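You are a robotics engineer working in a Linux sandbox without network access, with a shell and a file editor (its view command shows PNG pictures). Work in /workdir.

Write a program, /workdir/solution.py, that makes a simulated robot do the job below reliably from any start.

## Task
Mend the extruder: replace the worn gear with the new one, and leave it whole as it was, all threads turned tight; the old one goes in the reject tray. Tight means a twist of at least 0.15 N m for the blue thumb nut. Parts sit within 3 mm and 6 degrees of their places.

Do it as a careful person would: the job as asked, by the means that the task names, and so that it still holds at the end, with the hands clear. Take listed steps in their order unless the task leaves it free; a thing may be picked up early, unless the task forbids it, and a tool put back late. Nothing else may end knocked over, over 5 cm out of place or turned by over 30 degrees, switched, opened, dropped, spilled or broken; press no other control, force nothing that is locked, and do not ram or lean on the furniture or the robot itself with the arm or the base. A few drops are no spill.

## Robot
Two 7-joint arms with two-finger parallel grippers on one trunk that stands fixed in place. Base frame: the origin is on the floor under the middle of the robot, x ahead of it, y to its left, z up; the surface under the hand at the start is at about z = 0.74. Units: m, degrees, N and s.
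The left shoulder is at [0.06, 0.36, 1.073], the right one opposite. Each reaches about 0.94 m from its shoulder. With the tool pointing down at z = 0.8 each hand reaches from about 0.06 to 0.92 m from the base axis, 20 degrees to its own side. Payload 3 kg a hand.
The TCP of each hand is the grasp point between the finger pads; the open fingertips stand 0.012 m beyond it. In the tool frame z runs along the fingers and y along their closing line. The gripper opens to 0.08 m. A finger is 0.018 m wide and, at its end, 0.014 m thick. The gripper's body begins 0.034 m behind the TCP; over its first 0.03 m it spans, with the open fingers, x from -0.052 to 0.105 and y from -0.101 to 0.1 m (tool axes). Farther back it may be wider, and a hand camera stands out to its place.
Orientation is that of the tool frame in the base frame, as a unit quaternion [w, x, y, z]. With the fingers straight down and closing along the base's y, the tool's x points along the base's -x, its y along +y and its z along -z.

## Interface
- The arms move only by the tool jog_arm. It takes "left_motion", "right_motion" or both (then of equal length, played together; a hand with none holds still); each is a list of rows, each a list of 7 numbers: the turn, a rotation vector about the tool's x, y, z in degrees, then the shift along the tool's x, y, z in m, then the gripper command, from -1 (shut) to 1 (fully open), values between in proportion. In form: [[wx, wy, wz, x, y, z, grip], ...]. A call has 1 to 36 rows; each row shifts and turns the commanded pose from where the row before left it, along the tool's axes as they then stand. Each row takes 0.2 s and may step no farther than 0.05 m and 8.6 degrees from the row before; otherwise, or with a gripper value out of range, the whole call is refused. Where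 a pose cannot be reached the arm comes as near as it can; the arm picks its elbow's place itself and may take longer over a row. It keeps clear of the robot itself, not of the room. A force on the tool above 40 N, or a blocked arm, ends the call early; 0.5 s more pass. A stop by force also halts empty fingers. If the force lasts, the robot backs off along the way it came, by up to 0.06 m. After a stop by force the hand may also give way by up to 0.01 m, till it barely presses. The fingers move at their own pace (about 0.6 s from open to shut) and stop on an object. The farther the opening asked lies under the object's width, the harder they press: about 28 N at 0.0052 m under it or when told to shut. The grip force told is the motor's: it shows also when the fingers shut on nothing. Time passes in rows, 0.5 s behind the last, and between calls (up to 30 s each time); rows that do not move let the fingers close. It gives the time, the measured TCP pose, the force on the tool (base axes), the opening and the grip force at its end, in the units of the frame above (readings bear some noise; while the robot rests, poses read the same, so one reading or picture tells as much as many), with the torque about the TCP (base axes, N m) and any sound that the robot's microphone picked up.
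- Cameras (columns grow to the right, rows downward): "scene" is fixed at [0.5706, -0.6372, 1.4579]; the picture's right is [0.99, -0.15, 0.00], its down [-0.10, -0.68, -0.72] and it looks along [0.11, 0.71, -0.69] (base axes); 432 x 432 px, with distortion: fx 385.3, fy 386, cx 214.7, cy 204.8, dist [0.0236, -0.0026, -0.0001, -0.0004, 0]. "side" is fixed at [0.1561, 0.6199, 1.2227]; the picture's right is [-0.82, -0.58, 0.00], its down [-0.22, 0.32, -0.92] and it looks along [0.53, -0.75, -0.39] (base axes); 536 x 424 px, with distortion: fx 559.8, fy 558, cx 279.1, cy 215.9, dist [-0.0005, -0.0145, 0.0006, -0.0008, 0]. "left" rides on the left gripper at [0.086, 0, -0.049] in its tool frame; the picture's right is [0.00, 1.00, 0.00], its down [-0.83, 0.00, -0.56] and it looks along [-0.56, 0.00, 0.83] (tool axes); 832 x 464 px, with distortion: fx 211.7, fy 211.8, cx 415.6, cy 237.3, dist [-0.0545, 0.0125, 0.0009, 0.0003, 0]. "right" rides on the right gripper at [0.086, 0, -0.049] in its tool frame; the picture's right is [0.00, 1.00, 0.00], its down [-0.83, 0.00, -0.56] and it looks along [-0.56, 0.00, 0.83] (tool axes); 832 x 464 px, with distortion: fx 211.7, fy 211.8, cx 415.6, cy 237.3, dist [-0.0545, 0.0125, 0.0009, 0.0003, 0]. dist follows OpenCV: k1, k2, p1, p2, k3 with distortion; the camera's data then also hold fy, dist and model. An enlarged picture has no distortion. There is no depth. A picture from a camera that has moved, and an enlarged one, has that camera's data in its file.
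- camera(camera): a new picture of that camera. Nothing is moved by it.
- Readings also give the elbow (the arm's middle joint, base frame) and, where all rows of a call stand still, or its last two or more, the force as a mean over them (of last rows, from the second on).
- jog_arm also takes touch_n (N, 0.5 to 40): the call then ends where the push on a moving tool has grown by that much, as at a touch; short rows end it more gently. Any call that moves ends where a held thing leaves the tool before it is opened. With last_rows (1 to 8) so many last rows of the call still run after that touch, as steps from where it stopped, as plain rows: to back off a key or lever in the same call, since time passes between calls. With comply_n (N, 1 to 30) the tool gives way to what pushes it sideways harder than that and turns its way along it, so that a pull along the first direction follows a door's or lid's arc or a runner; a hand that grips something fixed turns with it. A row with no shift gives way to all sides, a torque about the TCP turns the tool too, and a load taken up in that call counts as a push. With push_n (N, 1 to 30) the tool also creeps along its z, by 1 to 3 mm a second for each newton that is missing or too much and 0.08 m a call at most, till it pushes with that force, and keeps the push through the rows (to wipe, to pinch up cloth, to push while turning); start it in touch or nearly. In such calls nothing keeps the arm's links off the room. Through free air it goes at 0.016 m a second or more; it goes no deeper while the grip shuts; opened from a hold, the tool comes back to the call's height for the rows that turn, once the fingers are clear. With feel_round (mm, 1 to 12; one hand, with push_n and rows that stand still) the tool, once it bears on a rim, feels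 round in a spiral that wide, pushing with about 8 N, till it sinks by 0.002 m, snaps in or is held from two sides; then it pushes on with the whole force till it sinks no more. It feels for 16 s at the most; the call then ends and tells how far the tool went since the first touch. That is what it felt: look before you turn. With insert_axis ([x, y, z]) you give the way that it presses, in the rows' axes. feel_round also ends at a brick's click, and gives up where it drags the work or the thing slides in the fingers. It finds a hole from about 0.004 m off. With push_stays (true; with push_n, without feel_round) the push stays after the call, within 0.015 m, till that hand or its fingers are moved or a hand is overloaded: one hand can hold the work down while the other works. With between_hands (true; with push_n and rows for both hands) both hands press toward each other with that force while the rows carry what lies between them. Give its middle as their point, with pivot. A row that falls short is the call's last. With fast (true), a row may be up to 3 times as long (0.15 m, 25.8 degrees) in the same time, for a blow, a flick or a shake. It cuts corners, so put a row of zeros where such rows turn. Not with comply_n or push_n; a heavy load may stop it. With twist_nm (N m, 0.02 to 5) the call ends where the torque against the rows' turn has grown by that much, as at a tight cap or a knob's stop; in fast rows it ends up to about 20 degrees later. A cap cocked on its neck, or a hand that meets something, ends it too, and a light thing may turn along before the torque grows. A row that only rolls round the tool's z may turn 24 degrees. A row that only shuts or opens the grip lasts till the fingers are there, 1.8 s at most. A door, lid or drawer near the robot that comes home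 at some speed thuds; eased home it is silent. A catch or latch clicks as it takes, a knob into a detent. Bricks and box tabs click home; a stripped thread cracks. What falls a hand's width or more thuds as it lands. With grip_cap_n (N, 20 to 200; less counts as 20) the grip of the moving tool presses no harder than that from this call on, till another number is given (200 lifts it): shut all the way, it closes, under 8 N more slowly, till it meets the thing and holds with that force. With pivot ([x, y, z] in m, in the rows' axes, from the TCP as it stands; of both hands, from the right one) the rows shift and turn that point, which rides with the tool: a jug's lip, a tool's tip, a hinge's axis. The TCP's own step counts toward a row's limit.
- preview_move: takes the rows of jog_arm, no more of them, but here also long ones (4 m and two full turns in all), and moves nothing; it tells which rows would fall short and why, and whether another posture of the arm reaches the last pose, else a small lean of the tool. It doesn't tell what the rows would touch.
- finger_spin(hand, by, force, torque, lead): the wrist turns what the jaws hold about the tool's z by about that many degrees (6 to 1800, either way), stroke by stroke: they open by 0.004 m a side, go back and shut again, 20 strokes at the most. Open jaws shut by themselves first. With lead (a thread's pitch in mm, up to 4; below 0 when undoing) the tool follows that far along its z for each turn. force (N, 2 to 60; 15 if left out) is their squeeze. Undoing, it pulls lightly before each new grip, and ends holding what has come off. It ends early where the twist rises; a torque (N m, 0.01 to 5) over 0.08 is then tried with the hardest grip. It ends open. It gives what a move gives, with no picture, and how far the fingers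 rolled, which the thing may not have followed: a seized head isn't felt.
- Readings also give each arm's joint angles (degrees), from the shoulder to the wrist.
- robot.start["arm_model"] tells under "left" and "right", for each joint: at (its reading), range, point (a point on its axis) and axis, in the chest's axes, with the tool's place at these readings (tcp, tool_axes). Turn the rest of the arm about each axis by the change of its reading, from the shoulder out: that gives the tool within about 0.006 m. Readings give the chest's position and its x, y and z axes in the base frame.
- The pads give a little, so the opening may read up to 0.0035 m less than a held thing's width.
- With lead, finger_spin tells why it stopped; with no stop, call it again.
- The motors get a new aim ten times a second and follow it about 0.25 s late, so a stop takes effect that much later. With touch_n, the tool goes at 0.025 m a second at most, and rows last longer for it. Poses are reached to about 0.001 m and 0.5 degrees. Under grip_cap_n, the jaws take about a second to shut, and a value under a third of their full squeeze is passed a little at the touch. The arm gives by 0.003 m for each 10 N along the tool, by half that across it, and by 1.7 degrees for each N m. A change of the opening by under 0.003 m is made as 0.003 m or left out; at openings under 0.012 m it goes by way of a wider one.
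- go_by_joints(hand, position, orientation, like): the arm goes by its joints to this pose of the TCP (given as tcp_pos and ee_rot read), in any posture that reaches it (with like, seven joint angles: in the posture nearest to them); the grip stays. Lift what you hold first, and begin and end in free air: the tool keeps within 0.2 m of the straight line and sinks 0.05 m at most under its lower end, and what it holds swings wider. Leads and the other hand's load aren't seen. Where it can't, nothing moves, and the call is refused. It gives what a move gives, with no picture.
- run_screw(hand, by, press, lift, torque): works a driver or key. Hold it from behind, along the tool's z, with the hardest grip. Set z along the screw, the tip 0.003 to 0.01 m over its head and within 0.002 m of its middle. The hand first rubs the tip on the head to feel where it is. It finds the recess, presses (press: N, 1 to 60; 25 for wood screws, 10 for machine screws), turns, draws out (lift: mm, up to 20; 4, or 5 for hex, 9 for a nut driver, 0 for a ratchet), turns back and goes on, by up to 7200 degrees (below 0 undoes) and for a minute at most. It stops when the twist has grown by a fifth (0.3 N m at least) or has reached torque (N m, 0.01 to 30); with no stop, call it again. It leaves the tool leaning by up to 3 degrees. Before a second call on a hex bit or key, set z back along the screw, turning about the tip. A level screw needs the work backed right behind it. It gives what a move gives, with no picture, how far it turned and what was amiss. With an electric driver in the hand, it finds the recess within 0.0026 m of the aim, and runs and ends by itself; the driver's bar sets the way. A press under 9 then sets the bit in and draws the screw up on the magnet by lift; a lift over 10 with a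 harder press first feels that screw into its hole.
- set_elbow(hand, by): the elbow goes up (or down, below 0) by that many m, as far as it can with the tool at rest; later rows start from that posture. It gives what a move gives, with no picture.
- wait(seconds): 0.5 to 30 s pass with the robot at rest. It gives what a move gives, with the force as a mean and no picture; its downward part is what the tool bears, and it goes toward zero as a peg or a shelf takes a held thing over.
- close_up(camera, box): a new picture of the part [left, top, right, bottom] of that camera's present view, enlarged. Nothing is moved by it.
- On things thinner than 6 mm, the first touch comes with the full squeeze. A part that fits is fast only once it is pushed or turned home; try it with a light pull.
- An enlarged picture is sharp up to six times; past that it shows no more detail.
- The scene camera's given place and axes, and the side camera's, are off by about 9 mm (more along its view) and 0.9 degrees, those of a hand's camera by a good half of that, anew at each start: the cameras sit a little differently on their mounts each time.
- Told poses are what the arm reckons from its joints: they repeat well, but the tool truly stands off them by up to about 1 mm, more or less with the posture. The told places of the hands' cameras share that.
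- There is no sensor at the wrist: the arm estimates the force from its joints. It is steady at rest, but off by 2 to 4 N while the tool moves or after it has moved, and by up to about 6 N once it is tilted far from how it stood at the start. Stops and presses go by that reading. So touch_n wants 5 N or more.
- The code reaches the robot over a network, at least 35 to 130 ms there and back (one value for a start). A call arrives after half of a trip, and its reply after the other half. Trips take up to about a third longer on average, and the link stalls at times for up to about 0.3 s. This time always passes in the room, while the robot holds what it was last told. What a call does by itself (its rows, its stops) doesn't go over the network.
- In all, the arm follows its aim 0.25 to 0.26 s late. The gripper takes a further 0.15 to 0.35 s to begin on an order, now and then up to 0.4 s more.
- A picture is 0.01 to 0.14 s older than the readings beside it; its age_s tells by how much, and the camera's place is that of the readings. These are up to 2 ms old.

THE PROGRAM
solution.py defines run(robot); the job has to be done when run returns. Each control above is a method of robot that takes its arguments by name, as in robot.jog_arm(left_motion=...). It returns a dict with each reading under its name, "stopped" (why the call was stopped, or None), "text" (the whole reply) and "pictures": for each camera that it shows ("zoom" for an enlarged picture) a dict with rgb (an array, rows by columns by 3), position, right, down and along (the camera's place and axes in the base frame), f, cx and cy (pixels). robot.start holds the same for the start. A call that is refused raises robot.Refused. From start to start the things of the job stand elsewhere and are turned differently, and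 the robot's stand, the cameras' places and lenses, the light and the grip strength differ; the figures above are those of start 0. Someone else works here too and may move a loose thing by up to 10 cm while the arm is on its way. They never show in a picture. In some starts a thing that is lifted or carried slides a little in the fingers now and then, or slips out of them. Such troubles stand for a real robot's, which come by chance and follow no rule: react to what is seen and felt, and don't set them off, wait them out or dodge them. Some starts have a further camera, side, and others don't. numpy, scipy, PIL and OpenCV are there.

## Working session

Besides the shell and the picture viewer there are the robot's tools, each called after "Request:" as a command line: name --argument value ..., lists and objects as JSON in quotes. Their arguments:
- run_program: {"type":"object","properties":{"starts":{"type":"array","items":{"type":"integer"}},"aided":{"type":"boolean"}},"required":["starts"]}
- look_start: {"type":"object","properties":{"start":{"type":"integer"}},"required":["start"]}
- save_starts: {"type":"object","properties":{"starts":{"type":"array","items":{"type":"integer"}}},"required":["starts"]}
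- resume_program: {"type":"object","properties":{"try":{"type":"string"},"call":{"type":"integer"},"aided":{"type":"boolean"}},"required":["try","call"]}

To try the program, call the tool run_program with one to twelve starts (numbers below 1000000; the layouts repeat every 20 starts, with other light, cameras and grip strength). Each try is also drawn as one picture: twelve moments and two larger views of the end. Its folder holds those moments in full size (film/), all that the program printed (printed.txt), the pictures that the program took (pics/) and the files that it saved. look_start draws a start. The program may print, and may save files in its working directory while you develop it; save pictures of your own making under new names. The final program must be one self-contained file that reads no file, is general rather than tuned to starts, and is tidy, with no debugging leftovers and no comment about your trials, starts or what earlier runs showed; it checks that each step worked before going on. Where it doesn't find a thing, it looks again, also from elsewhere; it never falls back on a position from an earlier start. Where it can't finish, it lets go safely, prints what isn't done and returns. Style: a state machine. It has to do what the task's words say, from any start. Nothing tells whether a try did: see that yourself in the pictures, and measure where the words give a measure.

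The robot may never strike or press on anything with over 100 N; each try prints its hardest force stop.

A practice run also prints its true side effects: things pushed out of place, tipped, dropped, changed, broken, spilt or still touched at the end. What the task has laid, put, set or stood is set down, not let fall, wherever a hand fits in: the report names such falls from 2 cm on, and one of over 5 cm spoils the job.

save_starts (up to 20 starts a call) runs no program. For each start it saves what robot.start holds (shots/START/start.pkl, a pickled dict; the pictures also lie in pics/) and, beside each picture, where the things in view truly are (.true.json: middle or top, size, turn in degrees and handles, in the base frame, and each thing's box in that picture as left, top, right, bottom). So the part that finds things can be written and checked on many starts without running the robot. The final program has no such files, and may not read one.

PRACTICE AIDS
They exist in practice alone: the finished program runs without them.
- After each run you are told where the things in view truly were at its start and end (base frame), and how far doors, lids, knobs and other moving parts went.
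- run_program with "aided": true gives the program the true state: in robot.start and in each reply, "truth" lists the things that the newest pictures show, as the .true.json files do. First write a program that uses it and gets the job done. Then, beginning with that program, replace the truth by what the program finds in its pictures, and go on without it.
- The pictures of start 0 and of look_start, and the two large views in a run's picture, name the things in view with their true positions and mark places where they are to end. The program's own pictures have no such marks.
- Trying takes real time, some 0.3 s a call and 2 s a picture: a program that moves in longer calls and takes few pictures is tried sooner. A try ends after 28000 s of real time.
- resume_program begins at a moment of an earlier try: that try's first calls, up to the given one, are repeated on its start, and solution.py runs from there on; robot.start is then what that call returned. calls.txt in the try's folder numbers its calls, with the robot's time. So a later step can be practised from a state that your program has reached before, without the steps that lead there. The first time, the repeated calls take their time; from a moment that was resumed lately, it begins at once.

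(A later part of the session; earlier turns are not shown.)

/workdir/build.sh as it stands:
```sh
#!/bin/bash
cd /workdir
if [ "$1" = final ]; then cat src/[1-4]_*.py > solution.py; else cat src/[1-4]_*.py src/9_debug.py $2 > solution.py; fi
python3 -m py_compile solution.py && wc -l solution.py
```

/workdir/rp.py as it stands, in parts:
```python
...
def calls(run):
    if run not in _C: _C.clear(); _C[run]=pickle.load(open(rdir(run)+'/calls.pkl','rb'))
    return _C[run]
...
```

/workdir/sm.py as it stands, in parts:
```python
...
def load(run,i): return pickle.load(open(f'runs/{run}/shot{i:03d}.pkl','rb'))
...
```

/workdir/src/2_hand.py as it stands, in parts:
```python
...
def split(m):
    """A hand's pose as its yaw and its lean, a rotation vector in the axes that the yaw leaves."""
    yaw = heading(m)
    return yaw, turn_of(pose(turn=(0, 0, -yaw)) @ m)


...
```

```bash
cd /workdir && sed -n 345,372p src/4_job.py; cat src/9_debug.py; cat src/x_drop.py; cat u3.py; cat lg.sh; cat rp.py; cat tr.py; ls runs | tail -30
```

```text
        bench.extruder.put(search(views[0], members, starts, grid(around, around), 3 * MM)[0][1])

        def layout(x):
            mount, at = nudged(hand.mount, x[:6]), nudged(bench.extruder.pose, x[6:])
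            placed = [(shape, at @ local) for shape, local in members]
            return [own.arrange(own.fingers, own.hand_pose, [], own.hand_pose @ mount)] + [
                view.arrange(*item, [p for p in placed if p is not item], view.hand_pose @ mount)
                for view in views for item in placed]

        for turn in (0, -90, 90) if hand is self.left else (0, -60, -120):
            if turn:
                self.travel(self.station(turn))
                views.append(hand.look(bench.extruder.corners()))
            x, supports = adjust(layout, [4 * MM] * 3 + [0.7] * 3 + [4 * MM] * 3 + [0, 0, 3], 3.5 * MM)
            hand.mount = nudged(hand.mount, x[:6])
            bench.extruder.put(nudged(bench.extruder.pose, x[6:]))
        hand.calibrated = min(supports[0], np.mean(supports[1:])) > GOOD
        return hand.calibrated

    def find_board(self, view):
        bench = self.bench
        around = steps(0.1, 4 * MM)
        starts = [bench.extruder.pose @ upright((0, 0, 0), yaw) for yaw in steps(9, 1.5)]
        _, guess = search(view, [(BOARD, np.eye(4))], starts, grid(around, around), 4 * MM)[0]
        bench.board.put(refine([view], BOARD, guess, bench.placed(), [5 * MM, 5 * MM, 0, 0, 0, 2], 6 * MM)[0])

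    def find_tray(self, view, near, radius):
        bench = self.bench


# ======== development recorder (not part of the final program)
import pickle as _pickle, sys as _sys, traceback as _tb
_LOG = []
_TXT = open('log.txt', 'w')


def _note(*a):
    _TXT.write(' '.join(str(x) for x in a) + '\n'); _TXT.flush()


class _Recorder:
    def __init__(s, robot):
        s._r, s.start, s.Refused, s.n, s.truth, s.t = robot, robot.start, robot.Refused, 0, robot.start.get('truth'), 0
        _LOG.append(('start', {}, s._strip(robot.start)))

    def _strip(s, r):
        d = dict(r)
        d['pictures'] = {k: {kk: (cv2.imencode('.png', vv)[1] if kk == 'rgb' else vv) for kk, vv in v.items()} for k, v in r.get('pictures', {}).items()}
        return d

    def __getattr__(s, name):
        def call(**k):
            s.n += 1
            r = getattr(s._r, name)(**k)
            s.truth = r.get('truth', s.truth); s.t = r.get('time_s', s.t)
            _LOG.append((name, k, s._strip(r)))
            who = [f.name for f in _tb.extract_stack()[:-1] if f.name not in ('run', 'play', 'call', '<module>', 'wrapped')][-3:]
            h = 'left' if 'left_motion' in k or k.get('camera', k.get('hand')) == 'left' else 'right'
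            if h + '_tcp_pos' in r:
                q = np.array(r[h + '_ee_rot']); m = np.eye(4); m[:3, :3] = Rotation.from_quat(np.roll(q, -1)).as_matrix()
                heard = [l for l in r['text'].split('\n') if l.startswith('heard') or 'fell short' in l or 'hardest' in l and r['stopped'] and 'limit' in r['stopped']]
                _note(f'#{s.n} {s.t:.0f}s', '/'.join(who), h[0], np.round(np.array(r[h + '_tcp_pos']) * 1e3, 1).tolist(), 'y%.1f' % heading(m @ TOOL), 'j7', r[h + '_joint angles'][6],
                      'F', r[h + '_wrist_force'], 'Mz', r[h + '_moment'][2], 'op', r[h + '_opening'], r[h + '_finger_force'], (r['stopped'] or '').split(':', 1)[-1][:60], *heard)
            else:
                _note(f'#{s.n}', '/'.join(who), name, k.get('box'))
            return r
        return call


_TN = {'worn gear': 'worn gear', 'new gear': 'new gear', 'bearing': 'ball bearing', 'cover': 'extruder cover', 'thumb nut': 'blue thumb nut',
       'feed wheel': 'feed wheel', 'extruder': 'extruder body', 'tray': 'reject tray'}


def _err(job, thing):
    c = [t for t in job.robot.truth or [] if t['name'] == _TN[thing.name]]
    if not c or not thing.known:
        return f'{thing.name} at {np.round(thing.pose[:3, 3] * 1e3, 1)} known {thing.known} truth {[(t["centre"], t["tilt"]) for t in c]}'
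    t = min(c, key=lambda t: np.linalg.norm(np.array(t['centre']) - thing.pose[:3, 3]))
    e = (thing.pose[:3, 3] - np.array(t['centre'])) * 1e3
    if thing.name in ('extruder', 'tray'):
        e[2] = (thing.pose[2, 3] - 0.748) * 1e3
    return f'{thing.name} err {np.round(e, 1)} yaw {heading(thing.pose):.1f}/{t["yaw"]} tilt {tilt(thing.pose):.1f}/{t["tilt"]} at {t["centre"]}'


_SNAPS = []


def _things(j):
    b = j.bench
    return [b.extruder, b.tray, b.board] + b.parts


def _snap(j):
    T = _things(j); H = [j.left, j.right]; A = T + H
    ix = lambda o: None if o is None else [i for i, a in enumerate(A) if a is o][0]
    plain = lambda o: {k: v for k, v in vars(o).items() if k not in ('shape', 'carrier', 'robot', 'load', 'reading', 'cells', 'bare', 'cluttered') and isinstance(v, (np.ndarray, int, float, bool, str, tuple, np.floating, np.bool_))}
    import copy
    return copy.deepcopy(dict(things=[(ix(t.carrier), plain(t)) for t in T],
                hands=[(ix(h.load), {k: v for k, v in h.reading.items() if k not in ('pictures', 'truth', 'arm_model')}, plain(h)) for h in H],
                hand=ix(j.hand), moves=[(ix(p), g.name) for p, g in j.moves], job=plain(j), bench=plain(j.bench),
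                bare=np.packbits(j.bench.bare), cluttered=np.packbits(j.bench.cluttered)))


def _restore(j, s):
    T = _things(j); H = [j.left, j.right]; A = T + H
    ob = lambda i: None if i is None else A[i]
    for t, (c, d) in zip(T, s['things']):
        t.carrier = ob(c); t.local = d['local'].copy(); t.known = d['known']
        for k, v in d.items():
            if k not in ('width', 'height', 'hold', 'pin_top', 'seat', 'period', 'round', 'clear_opening', 'entry', 'local'): setattr(t, k, v)
    for h, (l, r, d) in zip(H, s['hands']):
        h.load, h.reading = ob(l), r
        for k, v in d.items():
            if k not in ('yaws', 'home_yaw'): setattr(h, k, v.copy() if isinstance(v, np.ndarray) else v)
    j.hand = ob(s['hand']); j.moves = [(ob(p), State[g]) for p, g in s['moves']]
    vars(j).update(s['job']); vars(j.bench).update(s['bench'])
    n = j.bench.bare.size
    j.bench.bare = np.unpackbits(s['bare'])[:n].reshape(j.bench.bare.shape).astype(bool)
    j.bench.cluttered = np.unpackbits(s['cluttered'])[:n].reshape(j.bench.bare.shape).astype(bool)


def _wrap(name, show):
    inner = getattr(Job, name)
    def wrapped(self, *a, **k):
        T = _things(self)
        _SNAPS.append((self.robot.n, name, [[i for i, t in enumerate(T) if t is x][0] for x in a if isinstance(x, Thing)], _snap(self)))
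        if show is None:
            _note('==', name, self.moves[0][0].name if self.moves else '', 'attempts', self.attempts)
        try:
            out = inner(self, *a, **k)
        except (Mishap, GiveUp) as e:
            _note('!!', name, type(e).__name__, e)
            raise
        if show:
            _note('  >', name, out, show(self, *a))
        return out
    setattr(Job, name, wrapped)


for _s in State:
    if _s not in (State.END, State.NEXT):
        _wrap(_s.name.lower(), None)
_wrap('find_extruder', lambda j, *a: _err(j, j.bench.extruder))
_wrap('calibrate', lambda j, *a: _err(j, j.bench.extruder) + f' mount {np.round(j.hand.mount[:3, 3] * 1e3, 1)}')
_wrap('find_tray', lambda j, *a: _err(j, j.bench.tray))
_wrap('see_on_pin', lambda j, p: _err(j, p) + f' seat {np.round((p.local[:3, 3] - p.seat[:3, 3]) * 1e3, 1)}')
_wrap('see_loose', lambda j, p: _err(j, p))
_wrap('spot', lambda j, v, p: _err(j, p))
_wrap('check_grip', lambda j, p: _err(j, p) + f' local {np.round(p.local[:3, 3] * 1e3 + [0, 0, p.hold * 1e3], 1)} {np.round(turn_of(p.local), 1)}')
_adjust = adjust


def adjust(*a):
    x, s = _adjust(*a)
    _note('     sup', np.round(s, 2).tolist())
    return x, s


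def run(robot):
    rec = _Recorder(robot)
    try:
        Job(rec).run()
    except Exception:
        _note(_tb.format_exc()); print(_tb.format_exc()[-700:])
    finally:
        _note('END', [(t['name'], t.get('centre'), t.get('yaw'), t.get('tilt')) for t in rec.truth or []])
        _pickle.dump(_LOG, open('calls.pkl', 'wb')); _pickle.dump(_SNAPS, open('snaps.pkl', 'wb'))


# ======== staged drops
_rng = None
def _drop(self):
    global _rng
    hand, part = self.hand, self.hand.load
    if _rng is None: _rng = np.random.default_rng(int(self.robot.start['left_tcp_pos'][0] * 1e4))
    near = _rng.random() < 0.35
    d = _rng.uniform(0, 0.004) if near else _rng.uniform(0.004, 0.085)
    a = np.radians(_rng.uniform(-50, 50) + (90 if hand is self.left else -90)) if not near else _rng.uniform(0, 6.3)
    way = np.array([np.cos(a), np.sin(a), 0])
    start = hand.pose
    hand.load = None; part.lose()
    hand.go(pose(way * d) @ start, 0.025)
    hand.grip(0.08)
    self.robot.wait(seconds=1.5)
    self.travel(upright(self.bench.extruder.pose[:3, 3] + [0, 0.03 * np.sign(-hand.home_yaw), OVERVIEW], hand.home_yaw))
    hand.look()
    E = self.bench.extruder.pose[:3, 3]
    c = [t for t in self.robot.truth if t['name'] == _TN[part.name]]
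    c = [t for t in c if not any(np.linalg.norm(np.array(t['centre']) - q) < 0.004 for q in _seen)] or c
    if part is self.bench.nuts[1]: c = [t for t in c if np.linalg.norm(np.array(t['centre']) - self.bench.nuts[0].pose[:3, 3]) > 0.004] or c
    for t in c: _seen.append(np.array(t['centre']))
    print(part.name[:9], '#%d' % self.robot.n, 'from', np.round((start[:2, 3] + way[:2] * d - E[:2]) * 1e3).astype(int).tolist(), '->', [(np.round((np.array(t['centre']) - E) * 1e3).astype(int).tolist(), t['tilt']) for t in c])
    self.moves.pop(0)
    return State.NEXT if self.moves[0][1] is not State.FIT else State.END
_seen = []
Job.park = Job.reject = _drop
Job.recover = lambda self: State.END
Job.leave = lambda self: State.END
import pickle,glob,numpy as np
rows=[]
for d in sorted(glob.glob('runs/01[23]_*')):
    L=pickle.load(open(d+'/calls.pkl','rb'))
    T={int(l.split()[0][1:]):l.split() for l in open(d+'/log.txt') if l[0]=='#'}
    y0=None
    for n in range(1,len(L)):
        w=T[n][2] if len(T[n])>2 else ''; r=L[n][2]
        if 'screw_on' not in w or 'left_moment' not in r: continue
        c=[t for t in r['truth'] if 'nut' in t['name']]; p=np.array(r['left_tcp_pos'])
        b=[t for t in r['truth'] if 'body' in t['name']]
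        if not c or not b: continue
        t=min(c,key=lambda t:np.linalg.norm(np.array(t['centre'])-p)); y=t['yaw']-b[0]['yaw']
        if w.endswith('feel'): y0=y; idle=[]; first=True; continue
        if w.endswith('fit/screw_on') and first: first=False; yrev=y; continue
        a=(y0-y-60)%360+60   # forward angle mod 360
        if w.endswith('turn_nut') and not r['stopped'] and len(idle)<5: idle.append(r['left_moment'][2])
        if w.endswith('twist_on') and t['centre'][2]<0.8415:
            rows.append((d[-7:],a,(py-y+180)%360-180,r['left_moment'][2]-np.mean(idle),r['left_finger_force'],(yrev-y0+180)%360-180))
        py=y
A=np.array([r[1:] for r in rows])
print('rev',np.unique(A[:,4],return_counts=True))
for lo in range(100,156,3):
    m=(A[:,0]>=lo)&(A[:,0]<lo+3); f=m&(A[:,1]>=2)
    if m.any(): print(lo,'n',m.sum(),'mean %.2f'%A[m,2].mean(),'| moving n',f.sum(),'mean %.2f sd %.2f'%(A[f,2].mean(),A[f,2].std()) if f.any() else '')
m=(A[:,0]<100)|(A[:,0]>160); print('free',m.sum(),A[m,2].mean(),A[m,2].std())
#!/bin/bash
# lg.sh run from to : log lines between call numbers
awk -v a=$2 -v b=$3 '/^#/{n=substr($1,2)+0} n>=a&&n<=b' /workdir/runs/*$1/log.txt | sed -e 's/_run_code\///' -e 's/  */ /g' -e 's/(the readings.*//' -e 's/the force on the tool changed by as much as was asked.*/TOUCH/' -e 's/the torque.*/TWIST/' | cut -c1-${4:-175}
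# offline replay helpers: load(run) ; job_at(run, n, name)
import os,sys,pickle,glob,time
os.makedirs('/tmp/rp',exist_ok=True); os.chdir('/tmp/rp')
exec(''.join(open(f).read() for f in sorted(glob.glob('/workdir/src/[1-49]_*.py'))))
os.chdir('/workdir')
from PIL import Image, ImageDraw
np.set_printoptions(precision=2,suppress=True,linewidth=200)
_C={}
def rdir(run): return glob.glob(f'/workdir/runs/*{run}')[-1] if not os.path.isdir(f'/workdir/runs/{run}') else f'/workdir/runs/{run}'
def calls(run):
    if run not in _C: _C.clear(); _C[run]=pickle.load(open(rdir(run)+'/calls.pkl','rb'))
    return _C[run]
def snaps(run): return pickle.load(open(rdir(run)+'/snaps.pkl','rb'))
def dec(r):
    r=dict(r); r['pictures']={k:{kk:(cv2.imdecode(vv,1) if kk=='rgb' else vv) for kk,vv in v.items()} for k,v in r['pictures'].items()}; return r
class Diverged(BaseException): pass
class Fake:
    Refused=ValueError
    def __init__(s,run,n=0):
        s.L=calls(run); s.n=n; s.start=dec(s.L[0][2]); s.truth=None
        for c in s.L[:n+1]: s.truth=c[2].get('truth',s.truth)
    def __getattr__(s,name):
        def call(**k):
            s.n+=1
            if s.n>=len(s.L) or s.L[s.n][0]!=name: raise Diverged(f'{s.n} {name}')
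            r=dec(s.L[s.n][2]); s.truth=r.get('truth',s.truth); return r
        return call
def job_at(run,snap):
    j=Job(Fake(run,snap[0])); _restore(j,snap[3]); return j,[_things(j)[i] for i in snap[2]]
def find(run,n,name=None):
    c=[s for s in snaps(run) if s[0]<=n and (name is None or s[1]==name)]; return c[-1]
def overlay(view,items,zoom=1,flip=True):
    img=(255*(view.rgb/255)**0.8).astype(np.uint8)
    if zoom!=1: img=cv2.resize(img,None,fx=zoom,fy=zoom,interpolation=cv2.INTER_CUBIC)
    for it in items:
        _,shape,seen,bl=view.arrange(*it)
        m=Match(view,shape,seen,bl,0.001)
        px=view.pixels(apply(seen,m.points))
        ok=(abs(m.misses(seen))<0.5*MM+0.7*m.scale)&(m.clarity>0.5)
        for p,o in zip(px,ok):
            cv2.circle(img,tuple(np.round(((p+0.5)*zoom-0.5)*16).astype(int)),24,(0,255,0) if o else (255,0,255),-1,cv2.LINE_AA,4)
    return img[::-1,::-1] if flip else img
def sheet(ims,out='/workdir/my/a.png',cols=2,tags=None,width=None):
    if width: ims=[cv2.resize(np.ascontiguousarray(i),None,fx=width/i.shape[1],fy=width/i.shape[1],interpolation=cv2.INTER_AREA) for i in ims]
    w=max(i.shape[1] for i in ims);h=max(i.shape[0] for i in ims)
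    W=Image.new('RGB',(w*cols,h*((len(ims)+cols-1)//cols)))
    for k,i in enumerate(ims):
        W.paste(Image.fromarray(np.ascontiguousarray(i)),(k%cols*w,k//cols*h))
        if tags: ImageDraw.Draw(W).text((k%cols*w+3,k//cols*h+3),str(tags[k]),fill=(255,255,0))
    W.save(out)
def pic(run,n):
    return list(dec(calls(run)[n][2])['pictures'].values())[0]['rgb'][::-1,::-1]
import sys,pickle,glob,numpy as np
run,a,b=sys.argv[1],int(sys.argv[2]),int(sys.argv[3]); names=sys.argv[4].split(',')
d=glob.glob('/workdir/runs/*'+run)[-1]
L=pickle.load(open(d+'/calls.pkl','rb'))
T={int(l.split()[0][1:]):l.split() for l in open(d+'/log.txt') if l[0]=='#'}
for n in range(a,b+1):
    name,k,r=L[n]
    h='right' if 'right_motion' in k else 'left'
    if h+'_tcp_pos' not in r: continue
    p=np.array(r[h+'_tcp_pos'])
    o=[]
    for nm in names:
        c=[t for t in r.get('truth',[]) if nm in t['name'] and 'centre' in t]
        if c:
            t=min(c,key=lambda t:np.linalg.norm(np.array(t['centre'])-p)); o.append('%s %s y%d t%d'%(nm,(np.array(t['centre'])*1e3).astype(int).tolist(),t['yaw'],t['tilt']))
    y=[w for w in T[n] if w[0]=='y'][0]
    print(n,T[n][2].split('/')[-1],np.round(p*1e3,1).tolist(),y,'F',r[h+'_wrist_force'],'%.2f'%r[h+'_moment'][2],'op%.1f'%(r[h+'_opening']*1e3),*o)
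011_start4
011_start5
011_start6
011_start7
011_start9
012_start1
013_start20
013_start22
013_start23
013_start24
013_start25
013_start26
013_start27
013_start28
013_start29
013_start30
013_start33
013_start37
014_start0
014_start1
014_start11
014_start12
014_start14
014_start15
014_start16
014_start2
014_start4
014_start6
014_start8
014_start9
```

```bash
cd /workdir && ./build.sh
```

```text
1541 solution.py
```

Request:
run_program --starts '[24,26,21,31,32,34,35,36,38,39,18,19]' --aided true

```text
start 24: the program ran to its end; ended at 849 s after 547 calls; force stops 0; side effects: none; picture: runs/015_start24/film.png
truly, at the start (base frame, m): new gear middle [0.434, 0.259, 0.756], turned 33.0 degrees; extruder cover middle [0.485, 0.1, 0.83], turned -90.0 degrees; blue thumb nut middle [0.485, 0.146, 0.841], turned -90.0 degrees; blue thumb nut middle [0.485, 0.054, 0.841], turned -90.0 degrees; feed wheel middle [0.485, 0.1, 0.848], turned -90.0 degrees; worn gear middle [0.485, 0.1, 0.81], turned -90.0 degrees; scrap top [0.415, -0.14, 0.752], turned -90.0 degrees; reject tray middle [0.415, -0.14, 0.76], turned -90.0 degrees; extruder body middle [0.485, 0.1, 0.799], turned -90.0 degrees; extruder parts board middle [0.485, 0.1, 0.748], turned -90.0 degrees
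truly, at the end (base frame, m): new gear middle [0.486, 0.099, 0.81], turned 47.0 degrees; extruder cover middle [0.486, 0.099, 0.83], turned -90.0 degrees; blue thumb nut middle [0.486, 0.145, 0.841], turned 101.0 degrees; blue thumb nut middle [0.485, 0.053, 0.841], turned 112.0 degrees; feed wheel middle [0.485, 0.099, 0.848], turned -90.0 degrees; worn gear middle [0.416, -0.141, 0.76], turned -90.0 degrees; scrap top [0.415, -0.14, 0.752], turned -90.0 degrees; yellow cloth middle [0.659, -0.531, 0.761], its own corners [[0.602, -0.595, 0.741], [0.577, -0.528, 0.741], [0.732, -0.54, 0.741], [0.708, -0.645, 0.742]], 24% lying open; reject tray middle [0.415, -0.14, 0.76], turned -90.0 degrees; extruder body middle [0.485, 0.099, 0.799], turned -90.0 degrees
FIT: the thumb nut sits badly in the fingers and is taken up anew
Done: the new gear is in, the extruder is whole and the worn gear is in the reject tray.

start 26: the program ran to its end; ended at 790 s after 532 calls; force stops 0; side effects: none; picture: runs/015_start26/film.png
truly, at the start (base frame, m): new gear middle [0.637, 0.267, 0.756], turned 135.0 degrees; extruder cover middle [0.635, 0.05, 0.83], turned -90.0 degrees; blue thumb nut middle [0.635, 0.096, 0.841], turned -90.0 degrees; blue thumb nut middle [0.635, 0.004, 0.841], turned -90.0 degrees; feed wheel middle [0.635, 0.05, 0.848], turned -90.0 degrees; worn gear middle [0.635, 0.05, 0.81], turned -90.0 degrees; scrap top [0.565, -0.19, 0.752], turned -90.0 degrees; reject tray middle [0.565, -0.19, 0.76], turned -90.0 degrees; extruder body middle [0.635, 0.05, 0.799], turned -90.0 degrees; extruder parts board middle [0.635, 0.05, 0.748], turned -90.0 degrees
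truly, at the end (base frame, m): new gear middle [0.635, 0.051, 0.81], turned 134.0 degrees; extruder cover middle [0.636, 0.05, 0.83], turned -91.0 degrees; blue thumb nut middle [0.636, 0.097, 0.841], turned 105.0 degrees; blue thumb nut middle [0.634, 0.005, 0.841], turned 92.0 degrees; feed wheel middle [0.635, 0.051, 0.848], turned -91.0 degrees; worn gear middle [0.566, -0.192, 0.76], turned -91.0 degrees; scrap top [0.565, -0.19, 0.752], turned -90.0 degrees; reject tray middle [0.565, -0.19, 0.76], turned -90.0 degrees
PICK_UP: the thumb nut is not where it was
Done: the new gear is in, the extruder is whole and the worn gear is in the reject tray.

start 21: the program ran to its end; ended at 465 s after 311 calls; force stops 0; side effects: none; picture: runs/015_start21/film.png
truly, at the start (base frame, m): new gear middle [0.622, 0.253, 0.756], turned 105.0 degrees; extruder cover middle [0.585, 0.05, 0.83], turned -90.0 degrees; blue thumb nut middle [0.585, 0.096, 0.841], turned -90.0 degrees; blue thumb nut middle [0.585, 0.004, 0.841], turned -90.0 degrees; feed wheel middle [0.585, 0.05, 0.848], turned -90.0 degrees; worn gear middle [0.585, 0.05, 0.81], turned -90.0 degrees; scrap top [0.556, -0.089, 0.752], turned -175.0 degrees; reject tray middle [0.556, -0.089, 0.76], turned -175.0 degrees; extruder body middle [0.585, 0.05, 0.799], turned -90.0 degrees; extruder parts board middle [0.585, 0.05, 0.748], turned -90.0 degrees
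truly, at the end (base frame, m): new gear middle [0.622, 0.253, 0.756], turned 105.0 degrees; ball bearing middle [0.585, 0.053, 0.821], turned -89.0 degrees; extruder cover middle [0.562, 0.311, 0.752], turned -90.0 degrees; blue thumb nut middle [0.597, 0.214, 0.755], turned -117.0 degrees; blue thumb nut middle [0.496, 0.179, 0.755], turned -167.0 degrees; feed wheel middle [0.574, 0.178, 0.755], turned -90.0 degrees; worn gear middle [0.585, 0.053, 0.81], turned -89.0 degrees; scrap top [0.556, -0.089, 0.752], turned -175.0 degrees
PARK: the thumb nut slipped from the fingers
PARK: the thumb nut slipped from the fingers
PARK: the cover slipped from the fingers
TAKE_OFF: the fingers did not close on the cover
TAKE_OFF: the fingers did not close on the cover
TAKE_OFF: the fingers did not close on the cover
TAKE_OFF: the fingers did not close on the cover
TAKE_OFF: the fingers did not close on the cover
TAKE_OFF: the fingers did not close on the cover
TAKE_OFF: the fingers did not close on the cover
Not done: the fingers did not close on the cover. Still to do: park the cover, park the bearing, reject the worn gear, fit the new gear, fit the bearing, fit the cover, fit the thumb nut, fit the thumb nut, fit the feed wheel.

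start 31: the program ran to its end; ended at 793 s after 523 calls; force stops 0; side effects: none; picture: runs/015_start31/film.png
truly, at the start (base frame, m): new gear middle [0.539, 0.295, 0.756], turned -132.0 degrees; extruder cover middle [0.585, 0.1, 0.83], turned -90.0 degrees; blue thumb nut middle [0.585, 0.146, 0.841], turned -90.0 degrees; blue thumb nut middle [0.585, 0.054, 0.841], turned -90.0 degrees; feed wheel middle [0.585, 0.1, 0.848], turned -90.0 degrees; worn gear middle [0.585, 0.1, 0.81], turned -90.0 degrees; scrap top [0.515, -0.14, 0.752], turned -90.0 degrees; reject tray middle [0.515, -0.14, 0.76], turned -90.0 degrees; extruder body middle [0.585, 0.1, 0.799], turned -90.0 degrees; extruder parts board middle [0.585, 0.1, 0.748], turned -90.0 degrees
truly, at the end (base frame, m): new gear middle [0.585, 0.101, 0.81], turned -133.0 degrees; extruder cover middle [0.586, 0.101, 0.83], turned -91.0 degrees; blue thumb nut middle [0.586, 0.147, 0.841], turned -148.0 degrees; blue thumb nut middle [0.584, 0.055, 0.841], turned 102.0 degrees; feed wheel middle [0.585, 0.101, 0.848], turned -91.0 degrees; worn gear middle [0.516, -0.14, 0.76], turned -88.0 degrees; scrap top [0.515, -0.14, 0.752], turned -90.0 degrees; reject tray middle [0.515, -0.14, 0.76], turned -90.0 degrees
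Done: the new gear is in, the extruder is whole and the worn gear is in the reject tray.

start 32: the program ran to its end; ended at 864 s after 540 calls; force stops 0; side effects: none; picture: runs/015_start32/film.png
truly, at the start (base frame, m): new gear middle [0.672, 0.179, 0.756], turned 93.0 degrees; extruder cover middle [0.635, 0.0, 0.83], turned -90.0 degrees; blue thumb nut middle [0.635, 0.046, 0.841], turned -90.0 degrees; blue thumb nut middle [0.635, -0.046, 0.841], turned -90.0 degrees; feed wheel middle [0.635, 0.0, 0.848], turned -90.0 degrees; worn gear middle [0.635, 0.0, 0.81], turned -90.0 degrees; scrap top [0.565, -0.24, 0.752], turned -90.0 degrees; reject tray middle [0.565, -0.24, 0.76], turned -90.0 degrees; extruder body middle [0.635, 0.0, 0.799], turned -90.0 degrees; extruder parts board middle [0.635, 0.0, 0.748], turned -90.0 degrees
truly, at the end (base frame, m): new gear middle [0.635, 0.002, 0.81], turned 93.0 degrees; extruder cover middle [0.636, 0.002, 0.83], turned -90.0 degrees; blue thumb nut middle [0.635, 0.048, 0.841], turned 101.0 degrees; blue thumb nut middle [0.635, -0.044, 0.841], turned 99.0 degrees; feed wheel middle [0.635, 0.002, 0.848], turned -90.0 degrees; worn gear middle [0.565, -0.239, 0.76], turned -90.0 degrees; scrap top [0.566, -0.24, 0.752], turned -90.0 degrees; reject tray middle [0.566, -0.24, 0.76], turned -90.0 degrees
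FIT: the cover sits badly in the fingers and is taken up anew
Done: the new gear is in, the extruder is whole and the worn gear is in the reject tray.

start 34: the program ran to its end; ended at 896 s after 612 calls; force stops 0; side effects: none; picture: runs/015_start34/film.png
truly, at the start (base frame, m): new gear middle [0.661, 0.264, 0.756], turned -45.0 degrees; extruder cover middle [0.685, 0.0, 0.83], turned -90.0 degrees; blue thumb nut middle [0.685, 0.046, 0.841], turned -90.0 degrees; blue thumb nut middle [0.685, -0.046, 0.841], turned -90.0 degrees; feed wheel middle [0.685, 0.0, 0.848], turned -90.0 degrees; worn gear middle [0.685, 0.0, 0.81], turned -90.0 degrees; scrap top [0.615, -0.24, 0.752], turned -90.0 degrees; reject tray middle [0.615, -0.24, 0.76], turned -90.0 degrees; extruder body middle [0.685, 0.0, 0.799], turned -90.0 degrees; extruder parts board middle [0.685, 0.0, 0.748], turned -90.0 degrees
truly, at the end (base frame, m): new gear middle [0.686, 0.0, 0.81], turned -49.0 degrees; extruder cover middle [0.686, -0.001, 0.83], turned -93.0 degrees; blue thumb nut middle [0.687, 0.046, 0.841], turned -30.0 degrees; blue thumb nut middle [0.683, -0.046, 0.841], turned 99.0 degrees; feed wheel middle [0.685, 0.0, 0.848], turned -93.0 degrees; worn gear middle [0.615, -0.242, 0.76], turned -90.0 degrees; scrap top [0.615, -0.24, 0.752], turned -90.0 degrees; reject tray middle [0.615, -0.24, 0.76], turned -90.0 degrees
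PICK_UP: the cover is not where it was
FIT: the cover sits badly in the fingers and is taken up anew
Done: the new gear is in, the extruder is whole and the worn gear is in the reject tray.

start 35: the program ran to its end; ended at 777 s after 524 calls; force stops 0; side effects: none; picture: runs/015_start35/film.png
truly, at the start (base frame, m): new gear middle [0.641, 0.171, 0.756], turned -130.0 degrees; extruder cover middle [0.585, 0.0, 0.83], turned -90.0 degrees; blue thumb nut middle [0.585, 0.046, 0.841], turned -90.0 degrees; blue thumb nut middle [0.585, -0.046, 0.841], turned -90.0 degrees; feed wheel middle [0.585, 0.0, 0.848], turned -90.0 degrees; worn gear middle [0.585, 0.0, 0.81], turned -90.0 degrees; scrap top [0.515, -0.24, 0.752], turned -90.0 degrees; reject tray middle [0.515, -0.24, 0.76], turned -90.0 degrees; extruder body middle [0.585, 0.0, 0.799], turned -90.0 degrees; extruder parts board middle [0.585, 0.0, 0.748], turned -90.0 degrees
truly, at the end (base frame, m): new gear middle [0.587, 0.001, 0.81], turned -132.0 degrees; extruder cover middle [0.587, 0.001, 0.83], turned -91.0 degrees; blue thumb nut middle [0.587, 0.047, 0.841], turned 97.0 degrees; blue thumb nut middle [0.586, -0.045, 0.841], turned 105.0 degrees; feed wheel middle [0.586, 0.001, 0.848], turned -90.0 degrees; worn gear middle [0.516, -0.241, 0.76], turned -91.0 degrees; scrap top [0.515, -0.24, 0.752], turned -90.0 degrees; reject tray middle [0.515, -0.24, 0.76], turned -90.0 degrees
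Done: the new gear is in, the extruder is whole and the worn gear is in the reject tray.

start 36: the program ran to its end; ended at 1038 s after 704 calls; force stops 0; side effects: none; picture: runs/015_start36/film.png
truly, at the start (base frame, m): new gear middle [0.462, 0.307, 0.756], turned -108.0 degrees; extruder cover middle [0.485, 0.1, 0.83], turned -90.0 degrees; blue thumb nut middle [0.485, 0.146, 0.841], turned -90.0 degrees; blue thumb nut middle [0.485, 0.054, 0.841], turned -90.0 degrees; feed wheel middle [0.485, 0.1, 0.848], turned -90.0 degrees; scrap top [0.415, -0.14, 0.752], turned -90.0 degrees; extruder body middle [0.485, 0.1, 0.799], turned -90.0 degrees; reject tray middle [0.415, -0.14, 0.76], turned -90.0 degrees; extruder leaflet middle [0.845, 0.172, 0.873], turned -74.0 degrees; extruder parts board middle [0.485, 0.1, 0.748], turned -90.0 degrees
truly, at the end (base frame, m): new gear middle [0.485, 0.101, 0.81], turned -109.0 degrees; extruder cover middle [0.484, 0.101, 0.83], turned -90.0 degrees; blue thumb nut middle [0.484, 0.147, 0.841], turned 104.0 degrees; blue thumb nut middle [0.484, 0.055, 0.845], turned -75.0 degrees; feed wheel middle [0.468, 0.226, 0.755], turned -90.0 degrees; worn gear middle [0.415, -0.141, 0.76], turned -89.0 degrees; scrap top [0.415, -0.14, 0.752], turned -90.0 degrees; yellow cloth middle [0.659, -0.53, 0.761], its own corners [[0.602, -0.594, 0.741], [0.577, -0.527, 0.741], [0.732, -0.539, 0.741], [0.708, -0.645, 0.742]], 24% lying open; reject tray middle [0.415, -0.14, 0.76], turned -90.0 degrees; extruder body middle [0.484, 0.101, 0.799], turned -90.0 degrees
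FIT: the left hand does not get to its aim
FIT: the left hand does not get to its aim
FIT: the left hand does not get to its aim
FIT: the left hand does not get to its aim
FIT: the left hand does not get to its aim
FIT: the left hand does not get to its aim
FIT: the left hand does not get to its aim
FIT: the left hand does not get to its aim
Not done: the left hand does not get to its aim. Still to do: fit the thumb nut, fit the feed wheel.

start 38: the program ran to its end; ended at 765 s after 509 calls; force stops 0; side effects: none; picture: runs/015_start38/film.png
truly, at the start (base frame, m): new gear middle [0.596, 0.37, 0.756], turned -152.0 degrees; extruder cover middle [0.635, 0.15, 0.83], turned -90.0 degrees; blue thumb nut middle [0.635, 0.196, 0.841], turned -90.0 degrees; blue thumb nut middle [0.635, 0.104, 0.841], turned -90.0 degrees; feed wheel middle [0.635, 0.15, 0.848], turned -90.0 degrees; worn gear middle [0.635, 0.15, 0.81], turned -90.0 degrees; scrap top [0.565, -0.09, 0.752], turned -90.0 degrees; extruder body middle [0.635, 0.15, 0.799], turned -90.0 degrees; reject tray middle [0.565, -0.09, 0.76], turned -90.0 degrees; extruder parts board middle [0.635, 0.15, 0.748], turned -90.0 degrees
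truly, at the end (base frame, m): new gear middle [0.637, 0.153, 0.81], turned -152.0 degrees; extruder cover middle [0.637, 0.153, 0.83], turned -91.0 degrees; blue thumb nut middle [0.637, 0.199, 0.841], turned 101.0 degrees; blue thumb nut middle [0.636, 0.107, 0.841], turned 98.0 degrees; feed wheel middle [0.637, 0.153, 0.848], turned -90.0 degrees; worn gear middle [0.567, -0.091, 0.76], turned -111.0 degrees; scrap top [0.566, -0.091, 0.752], turned -90.0 degrees
Done: the new gear is in, the extruder is whole and the worn gear is in the reject tray.

start 39: the program ran to its end; ended at 818 s after 543 calls; force stops 0; side effects: none; picture: runs/015_start39/film.png
truly, at the start (base frame, m): new gear middle [0.594, 0.34, 0.756], turned -94.0 degrees; extruder cover middle [0.635, 0.15, 0.83], turned -90.0 degrees; blue thumb nut middle [0.635, 0.196, 0.841], turned -90.0 degrees; blue thumb nut middle [0.635, 0.104, 0.841], turned -90.0 degrees; feed wheel middle [0.635, 0.15, 0.848], turned -90.0 degrees; worn gear middle [0.635, 0.15, 0.81], turned -90.0 degrees; scrap top [0.565, -0.09, 0.752], turned -90.0 degrees; reject tray middle [0.565, -0.09, 0.76], turned -90.0 degrees; extruder body middle [0.635, 0.15, 0.799], turned -90.0 degrees; extruder parts board middle [0.635, 0.15, 0.748], turned -90.0 degrees
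truly, at the end (base frame, m): new gear middle [0.636, 0.151, 0.81], turned -96.0 degrees; extruder cover middle [0.637, 0.151, 0.83], turned -92.0 degrees; blue thumb nut middle [0.637, 0.197, 0.841], turned -26.0 degrees; blue thumb nut middle [0.634, 0.105, 0.841], turned 104.0 degrees; feed wheel middle [0.636, 0.151, 0.848], turned -91.0 degrees; worn gear middle [0.566, -0.092, 0.76], turned -47.0 degrees; scrap top [0.565, -0.091, 0.752], turned -90.0 degrees
REJECT: the worn gear slipped from the fingers
Done: the new gear is in, the extruder is whole and the worn gear is in the reject tray.

start 18: the program ran to its end; ended at 213 s after 127 calls; force stops 0; side effects: none; picture: runs/015_start18/film.png
truly, at the start (base frame, m): new gear middle [0.596, 0.37, 0.756], turned -152.0 degrees; extruder cover middle [0.635, 0.15, 0.83], turned -90.0 degrees; blue thumb nut middle [0.635, 0.196, 0.841], turned -90.0 degrees; blue thumb nut middle [0.635, 0.104, 0.841], turned -90.0 degrees; feed wheel middle [0.635, 0.15, 0.848], turned -90.0 degrees; worn gear middle [0.635, 0.15, 0.81], turned -90.0 degrees; scrap top [0.565, -0.09, 0.752], turned -90.0 degrees; reject tray middle [0.565, -0.09, 0.76], turned -90.0 degrees; extruder body middle [0.635, 0.15, 0.799], turned -90.0 degrees; extruder parts board middle [0.635, 0.15, 0.748], turned -90.0 degrees
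truly, at the end (base frame, m): new gear middle [0.596, 0.37, 0.756], turned -152.0 degrees; extruder cover middle [0.635, 0.149, 0.83], turned -90.0 degrees; blue thumb nut middle [0.635, 0.195, 0.841], turned -90.0 degrees; blue thumb nut middle [0.461, 0.2, 0.747], turned -128.0 degrees; feed wheel middle [0.625, 0.28, 0.755], turned -90.0 degrees; worn gear middle [0.635, 0.15, 0.81], turned -90.0 degrees; scrap top [0.565, -0.09, 0.752], turned -90.0 degrees
PARK: the thumb nut slipped from the fingers
Not done: the thumb nut was not found. Still to do: park the thumb nut, park the thumb nut, park the cover, park the bearing, reject the worn gear, fit the new gear, fit the bearing, fit the cover, fit the thumb nut, fit the thumb nut, fit the feed wheel.

start 19: the program ran to its end; ended at 841 s after 552 calls; force stops 0; side effects: none; picture: runs/015_start19/film.png
truly, at the start (base frame, m): new gear middle [0.594, 0.34, 0.756], turned -94.0 degrees; extruder cover middle [0.635, 0.15, 0.83], turned -90.0 degrees; blue thumb nut middle [0.635, 0.196, 0.841], turned -90.0 degrees; blue thumb nut middle [0.635, 0.104, 0.841], turned -90.0 degrees; feed wheel middle [0.635, 0.15, 0.848], turned -90.0 degrees; worn gear middle [0.635, 0.15, 0.81], turned -90.0 degrees; scrap top [0.565, -0.09, 0.752], turned -90.0 degrees; reject tray middle [0.565, -0.09, 0.76], turned -90.0 degrees; extruder body middle [0.635, 0.15, 0.799], turned -90.0 degrees; extruder parts board middle [0.635, 0.15, 0.748], turned -90.0 degrees
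truly, at the end (base frame, m): new gear middle [0.633, 0.152, 0.81], turned -95.0 degrees; extruder cover middle [0.633, 0.151, 0.83], turned -92.0 degrees; blue thumb nut middle [0.634, 0.198, 0.841], turned 19.0 degrees; blue thumb nut middle [0.631, 0.106, 0.841], turned 104.0 degrees; feed wheel middle [0.633, 0.152, 0.848], turned -92.0 degrees; worn gear middle [0.565, -0.092, 0.76], turned -93.0 degrees; scrap top [0.565, -0.091, 0.752], turned -90.0 degrees; extruder body middle [0.633, 0.152, 0.799], turned -92.0 degrees
PICK_UP: the thumb nut is not where it was
Done: the new gear is in, the extruder is whole and the worn gear is in the reject tray.
```

```bash
cd /workdir; for r in 21 36 18; do echo == $r; awk '/^#/{n=$1} /^!!/{print n,$0}' runs/015_start$r/log.txt; done; ./lg.sh 015_start18 85 112
```

```text
== 21
#88 !! park Mishap the thumb nut slipped from the fingers
#109 !! park Mishap the thumb nut slipped from the fingers
#204 !! park Mishap the cover slipped from the fingers
#221 !! take_off Mishap the fingers did not close on the cover
#235 !! take_off Mishap the fingers did not close on the cover
#251 !! take_off Mishap the fingers did not close on the cover
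#265 !! take_off Mishap the fingers did not close on the cover
#278 !! take_off Mishap the fingers did not close on the cover
#291 !! take_off Mishap the fingers did not close on the cover
#304 !! take_off Mishap the fingers did not close on the cover
== 36
#457 !! fit Mishap the left hand does not get to its aim
#499 !! fit Mishap the left hand does not get to its aim
#533 !! fit Mishap the left hand does not get to its aim
#564 !! fit Mishap the left hand does not get to its aim
#596 !! fit Mishap the left hand does not get to its aim
#629 !! fit Mishap the left hand does not get to its aim
#660 !! fit Mishap the left hand does not get to its aim
#697 !! fit Mishap the left hand does not get to its aim
== 18
#77 !! park Mishap the thumb nut slipped from the fingers
#120 !! search GiveUp the thumb nut was not found
#85 search/look_down_on/look close_up [287, 32, 528, 234]
#86 search/spot/look close_up [246, 134, 385, 212]
 sup [0.16]
 > spot False thumb nut at [573.9 221.2 880.9] known False truth [([0.635, 0.195, 0.841], 0), ([0.461, 0.2, 0.747], 180)]
#87 148s look_down_on/travel/go l [637.2, 129.5, 958.0] y-90.0 j7 -65.7 F [0.0, 1.0, -0.5] Mz 0.11 op 0.0795 0.0 
#88 search/look_down_on/look close_up [286, 30, 529, 234]
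 > spot False thumb nut at [573.9 221.2 880.9] known False truth [([0.635, 0.195, 0.841], 0), ([0.461, 0.2, 0.747], 180)]
#89 151s look_down_on/travel/go l [635.9, 278.8, 959.5] y-89.7 j7 -80.3 F [0.4, 1.4, -0.5] Mz 0.06 op 0.0795 0.0 
#90 search/look_down_on/look close_up [290, 31, 530, 234]
 > spot False thumb nut at [573.9 221.2 880.9] known False truth [([0.635, 0.195, 0.841], 0), ([0.461, 0.2, 0.747], 180)]
#91 154s look_down_on/travel/go l [638.1, -21.1, 958.2] y-90.0 j7 -51.7 F [0.3, 1.4, -1.1] Mz 0.06 op 0.0795 0.0 
#92 search/look_down_on/look close_up [288, 33, 528, 235]
 > spot False thumb nut at [573.9 221.2 880.9] known False truth [([0.635, 0.195, 0.841], 0), ([0.461, 0.2, 0.747], 180)]
#93 157s look_down_on/travel/go l [636.0, 429.4, 956.4] y-90.2 j7 -96.7 F [0.0, 1.4, -0.9] Mz 0.09 op 0.0795 0.0 
#94 search/look_down_on/look close_up [283, 30, 528, 234]
 > spot False thumb nut at [573.9 221.2 880.9] known False truth [([0.635, 0.195, 0.841], 0), ([0.461, 0.2, 0.747], 180)]
#95 162s look_down_on/travel/go l [640.6, -171.2, 959.0] y-89.8 j7 -43.8 F [-0.6, 1.8, -0.8] Mz 0.11 op 0.0795 0.1 
#96 search/look_down_on/look close_up [288, 31, 529, 234]
 > spot False thumb nut at [573.9 221.2 880.9] known False truth [([0.635, 0.195, 0.841], 0), ([0.461, 0.2, 0.747], 180)]
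#97 166s look_down_on/travel/go l [593.8, 221.8, 957.9] y-0.1 j7 13.5 F [-0.4, 1.7, 0.3] Mz 0.07 op 0.0795 0.1 
#98 search/look_down_on/look close_up [287, 31, 530, 234]
 > spot False thumb nut at [573.9 221.2 880.9] known False truth [([0.635, 0.195, 0.841], 0), ([0.461, 0.2, 0.747], 180)]
#99 168s look_down_on/travel/go l [657.5, 148.1, 958.4] y-0.2 j7 18.1 F [0.3, 1.7, -0.8] Mz 0.01 op 0.0795 0.2 
#100 search/look_down_on/look close_up [286, 33, 528, 234]
 > spot False thumb nut at [573.9 221.2 880.9] known False truth [([0.635, 0.195, 0.841], 0), ([0.461, 0.2, 0.747], 180)]
#101 170s look_down_on/travel/go l [655.0, 299.6, 957.9] y0.2 j7 3.7 F [-0.2, 1.5, -0.6] Mz 0.15 op 0.0795 0.0 
#102 search/look_down_on/look close_up [288, 33, 529, 236]
 > spot False thumb nut at [573.9 221.2 880.9] known False truth [([0.635, 0.195, 0.841], 0), ([0.461, 0.2, 0.747], 180)]
#103 173s look_down_on/travel/go l [659.4, -2.1, 958.8] y0.2 j7 31.1 F [0.7, 1.2, 0.3] Mz 0.07 op 0.0795 0.1 
#104 search/look_down_on/look close_up [289, 30, 530, 234]
 > spot False thumb nut at [573.9 221.2 880.9] known False truth [([0.635, 0.195, 0.841], 0), ([0.461, 0.2, 0.747], 180)]
#105 176s look_down_on/travel/go l [656.6, 449.8, 958.1] y0.0 j7 -11.7 F [0.3, 1.0, 0.5] Mz 0.04 op 0.0795 0.2 
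#106 search/look_down_on/look close_up [287, 30, 530, 234]
 > spot False thumb nut at [573.9 221.2 880.9] known False truth [([0.635, 0.195, 0.841], 0), ([0.461, 0.2, 0.747], 180)]
#107 181s look_down_on/travel/go l [657.5, -152.4, 957.3] y-0.3 j7 40.7 F [-0.3, 1.4, 0.0] Mz -0.04 op 0.0795 0.1 
#108 search/look_down_on/look close_up [287, 33, 530, 234]
 > spot False thumb nut at [573.9 221.2 880.9] known False truth [([0.635, 0.195, 0.841], 0), ([0.461, 0.2, 0.747], 180)]
#109 187s look_down_on/travel/go l [553.7, 221.6, 958.6] y179.8 j7 -163.6 F [-0.2, 1.7, -0.1] Mz 0.07 op 0.0795 0.1 
#110 search/look_down_on/look close_up [286, 30, 529, 233]
 > spot False thumb nut at [573.9 221.2 880.9] known False truth [([0.635, 0.195, 0.841], 0), ([0.461, 0.2, 0.747], 180)]
#111 189s look_down_on/travel/go l [617.5, 148.9, 958.2] y-179.5 j7 -153.4 F [-0.5, 0.3, 0.1] Mz -0.04 op 0.0795 0.1 
#112 search/look_down_on/look close_up [289, 32, 529, 235]
 > spot False thumb nut at [573.9 221.2 880.9] known False truth [([0.635, 0.195, 0.841], 0), ([0.461, 0.2, 0.747], 180)]
```

```bash
cd /workdir && cat > u4.py <<'E'
# final nut angles: forward angle from first touch (mod 360), per nut; 126 = 0.15 Nm
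import pickle,glob,sys,numpy as np
for d in sorted(glob.glob('runs/'+sys.argv[1]+'_*')):
    L=pickle.load(open(d+'/calls.pkl','rb'))
    T={int(l.split()[0][1:]):l.split() for l in open(d+'/log.txt') if l[0]=='#'}
    out=[];cur=None
    for n in range(1,len(L)):
        w=T[n][2] if len(T[n])>2 else ''; r=L[n][2]
        if 'left_moment' not in r or not ('start_thread' in w or 'tighten' in w or 'regrip_nut' in w or 'turn_nut' in w) or 'unscrew' in w: continue
        c=[t for t in r.get('truth',[]) if 'nut' in t['name']]; p=np.array(r['left_tcp_pos'])
        b=[t for t in r.get('truth',[]) if 'body' in t['name'] ] or [t for t in r.get('truth',[]) if 'cover' in t['name'] ]
        if not c or not b: continue
        t=min(c,key=lambda t:np.linalg.norm(np.array(t['centre'])-p)); y=t['yaw']-b[0]['yaw']
        if w.endswith('start_thread/feel'): cur=dict(y0=y,n=n,k=0); out.append(cur)
        if cur is not None and 'tighten' in w: cur['a']=(cur['y0']-y)%360; cur['z']=t['centre'][2]; cur['k']+= w.endswith('turn_nut'); cur['f']=r['left_finger_force']
    print(d[5:],[(o['n'],round(o['y0']),round(o.get('a',-1)),o.get('z'),o['k'],o.get('f')) for o in out])
E
python3 u4.py 015
```

```text
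015_start18 []
015_start19 [(319, 251, 139, 0.841, 66, 42.8), (430, -23, 141, 0.841, 45, 42.3)]
015_start21 []
015_start24 [(315, -27, 141, 0.841, 46, 37.2), (427, -24, 134, 0.841, 43, 37.3)]
015_start26 [(310, -26, 138, 0.841, 45, 27.3), (414, -40, 137, 0.841, 41, 26.8)]
015_start31 [(314, 80, 136, 0.841, 41, 30.5), (402, -28, 138, 0.841, 46, 30.7)]
015_start32 [(319, -29, 140, 0.841, 46, 34.3), (412, -27, 144, 0.84, 49, 33.8)]
015_start34 [(352, 208, 146, 0.841, 79, 33.1), (481, -27, 141, 0.841, 47, 32.5)]
015_start35 [(301, -29, 143, 0.841, 56, 31.4), (400, -27, 137, 0.84, 45, 31.1)]
015_start36 [(307, -27, 139, 0.841, 93, 35.4), (450, -30, 119, 0.846, 0, 0.0), (492, 184, 120, 0.846, 0, 0.0), (526, 154, 119, 0.846, 0, 0.1), (557, 126, 119, 0.846, 0, 0.1), (589, 98, 119, 0.846, 0, 0.1), (622, 72, 119, 0.846, 0, 0.2), (653, 44, 120, 0.846, 0, 0.2), (684, 14, 359, 0.845, 1, 0.0)]
015_start38 [(296, -32, 137, 0.841, 41, 41.2), (380, -27, 144, 0.841, 54, 40.5)]
015_start39 [(335, 205, 140, 0.841, 41, 35.9), (422, -22, 142, 0.841, 46, 36.1)]
```

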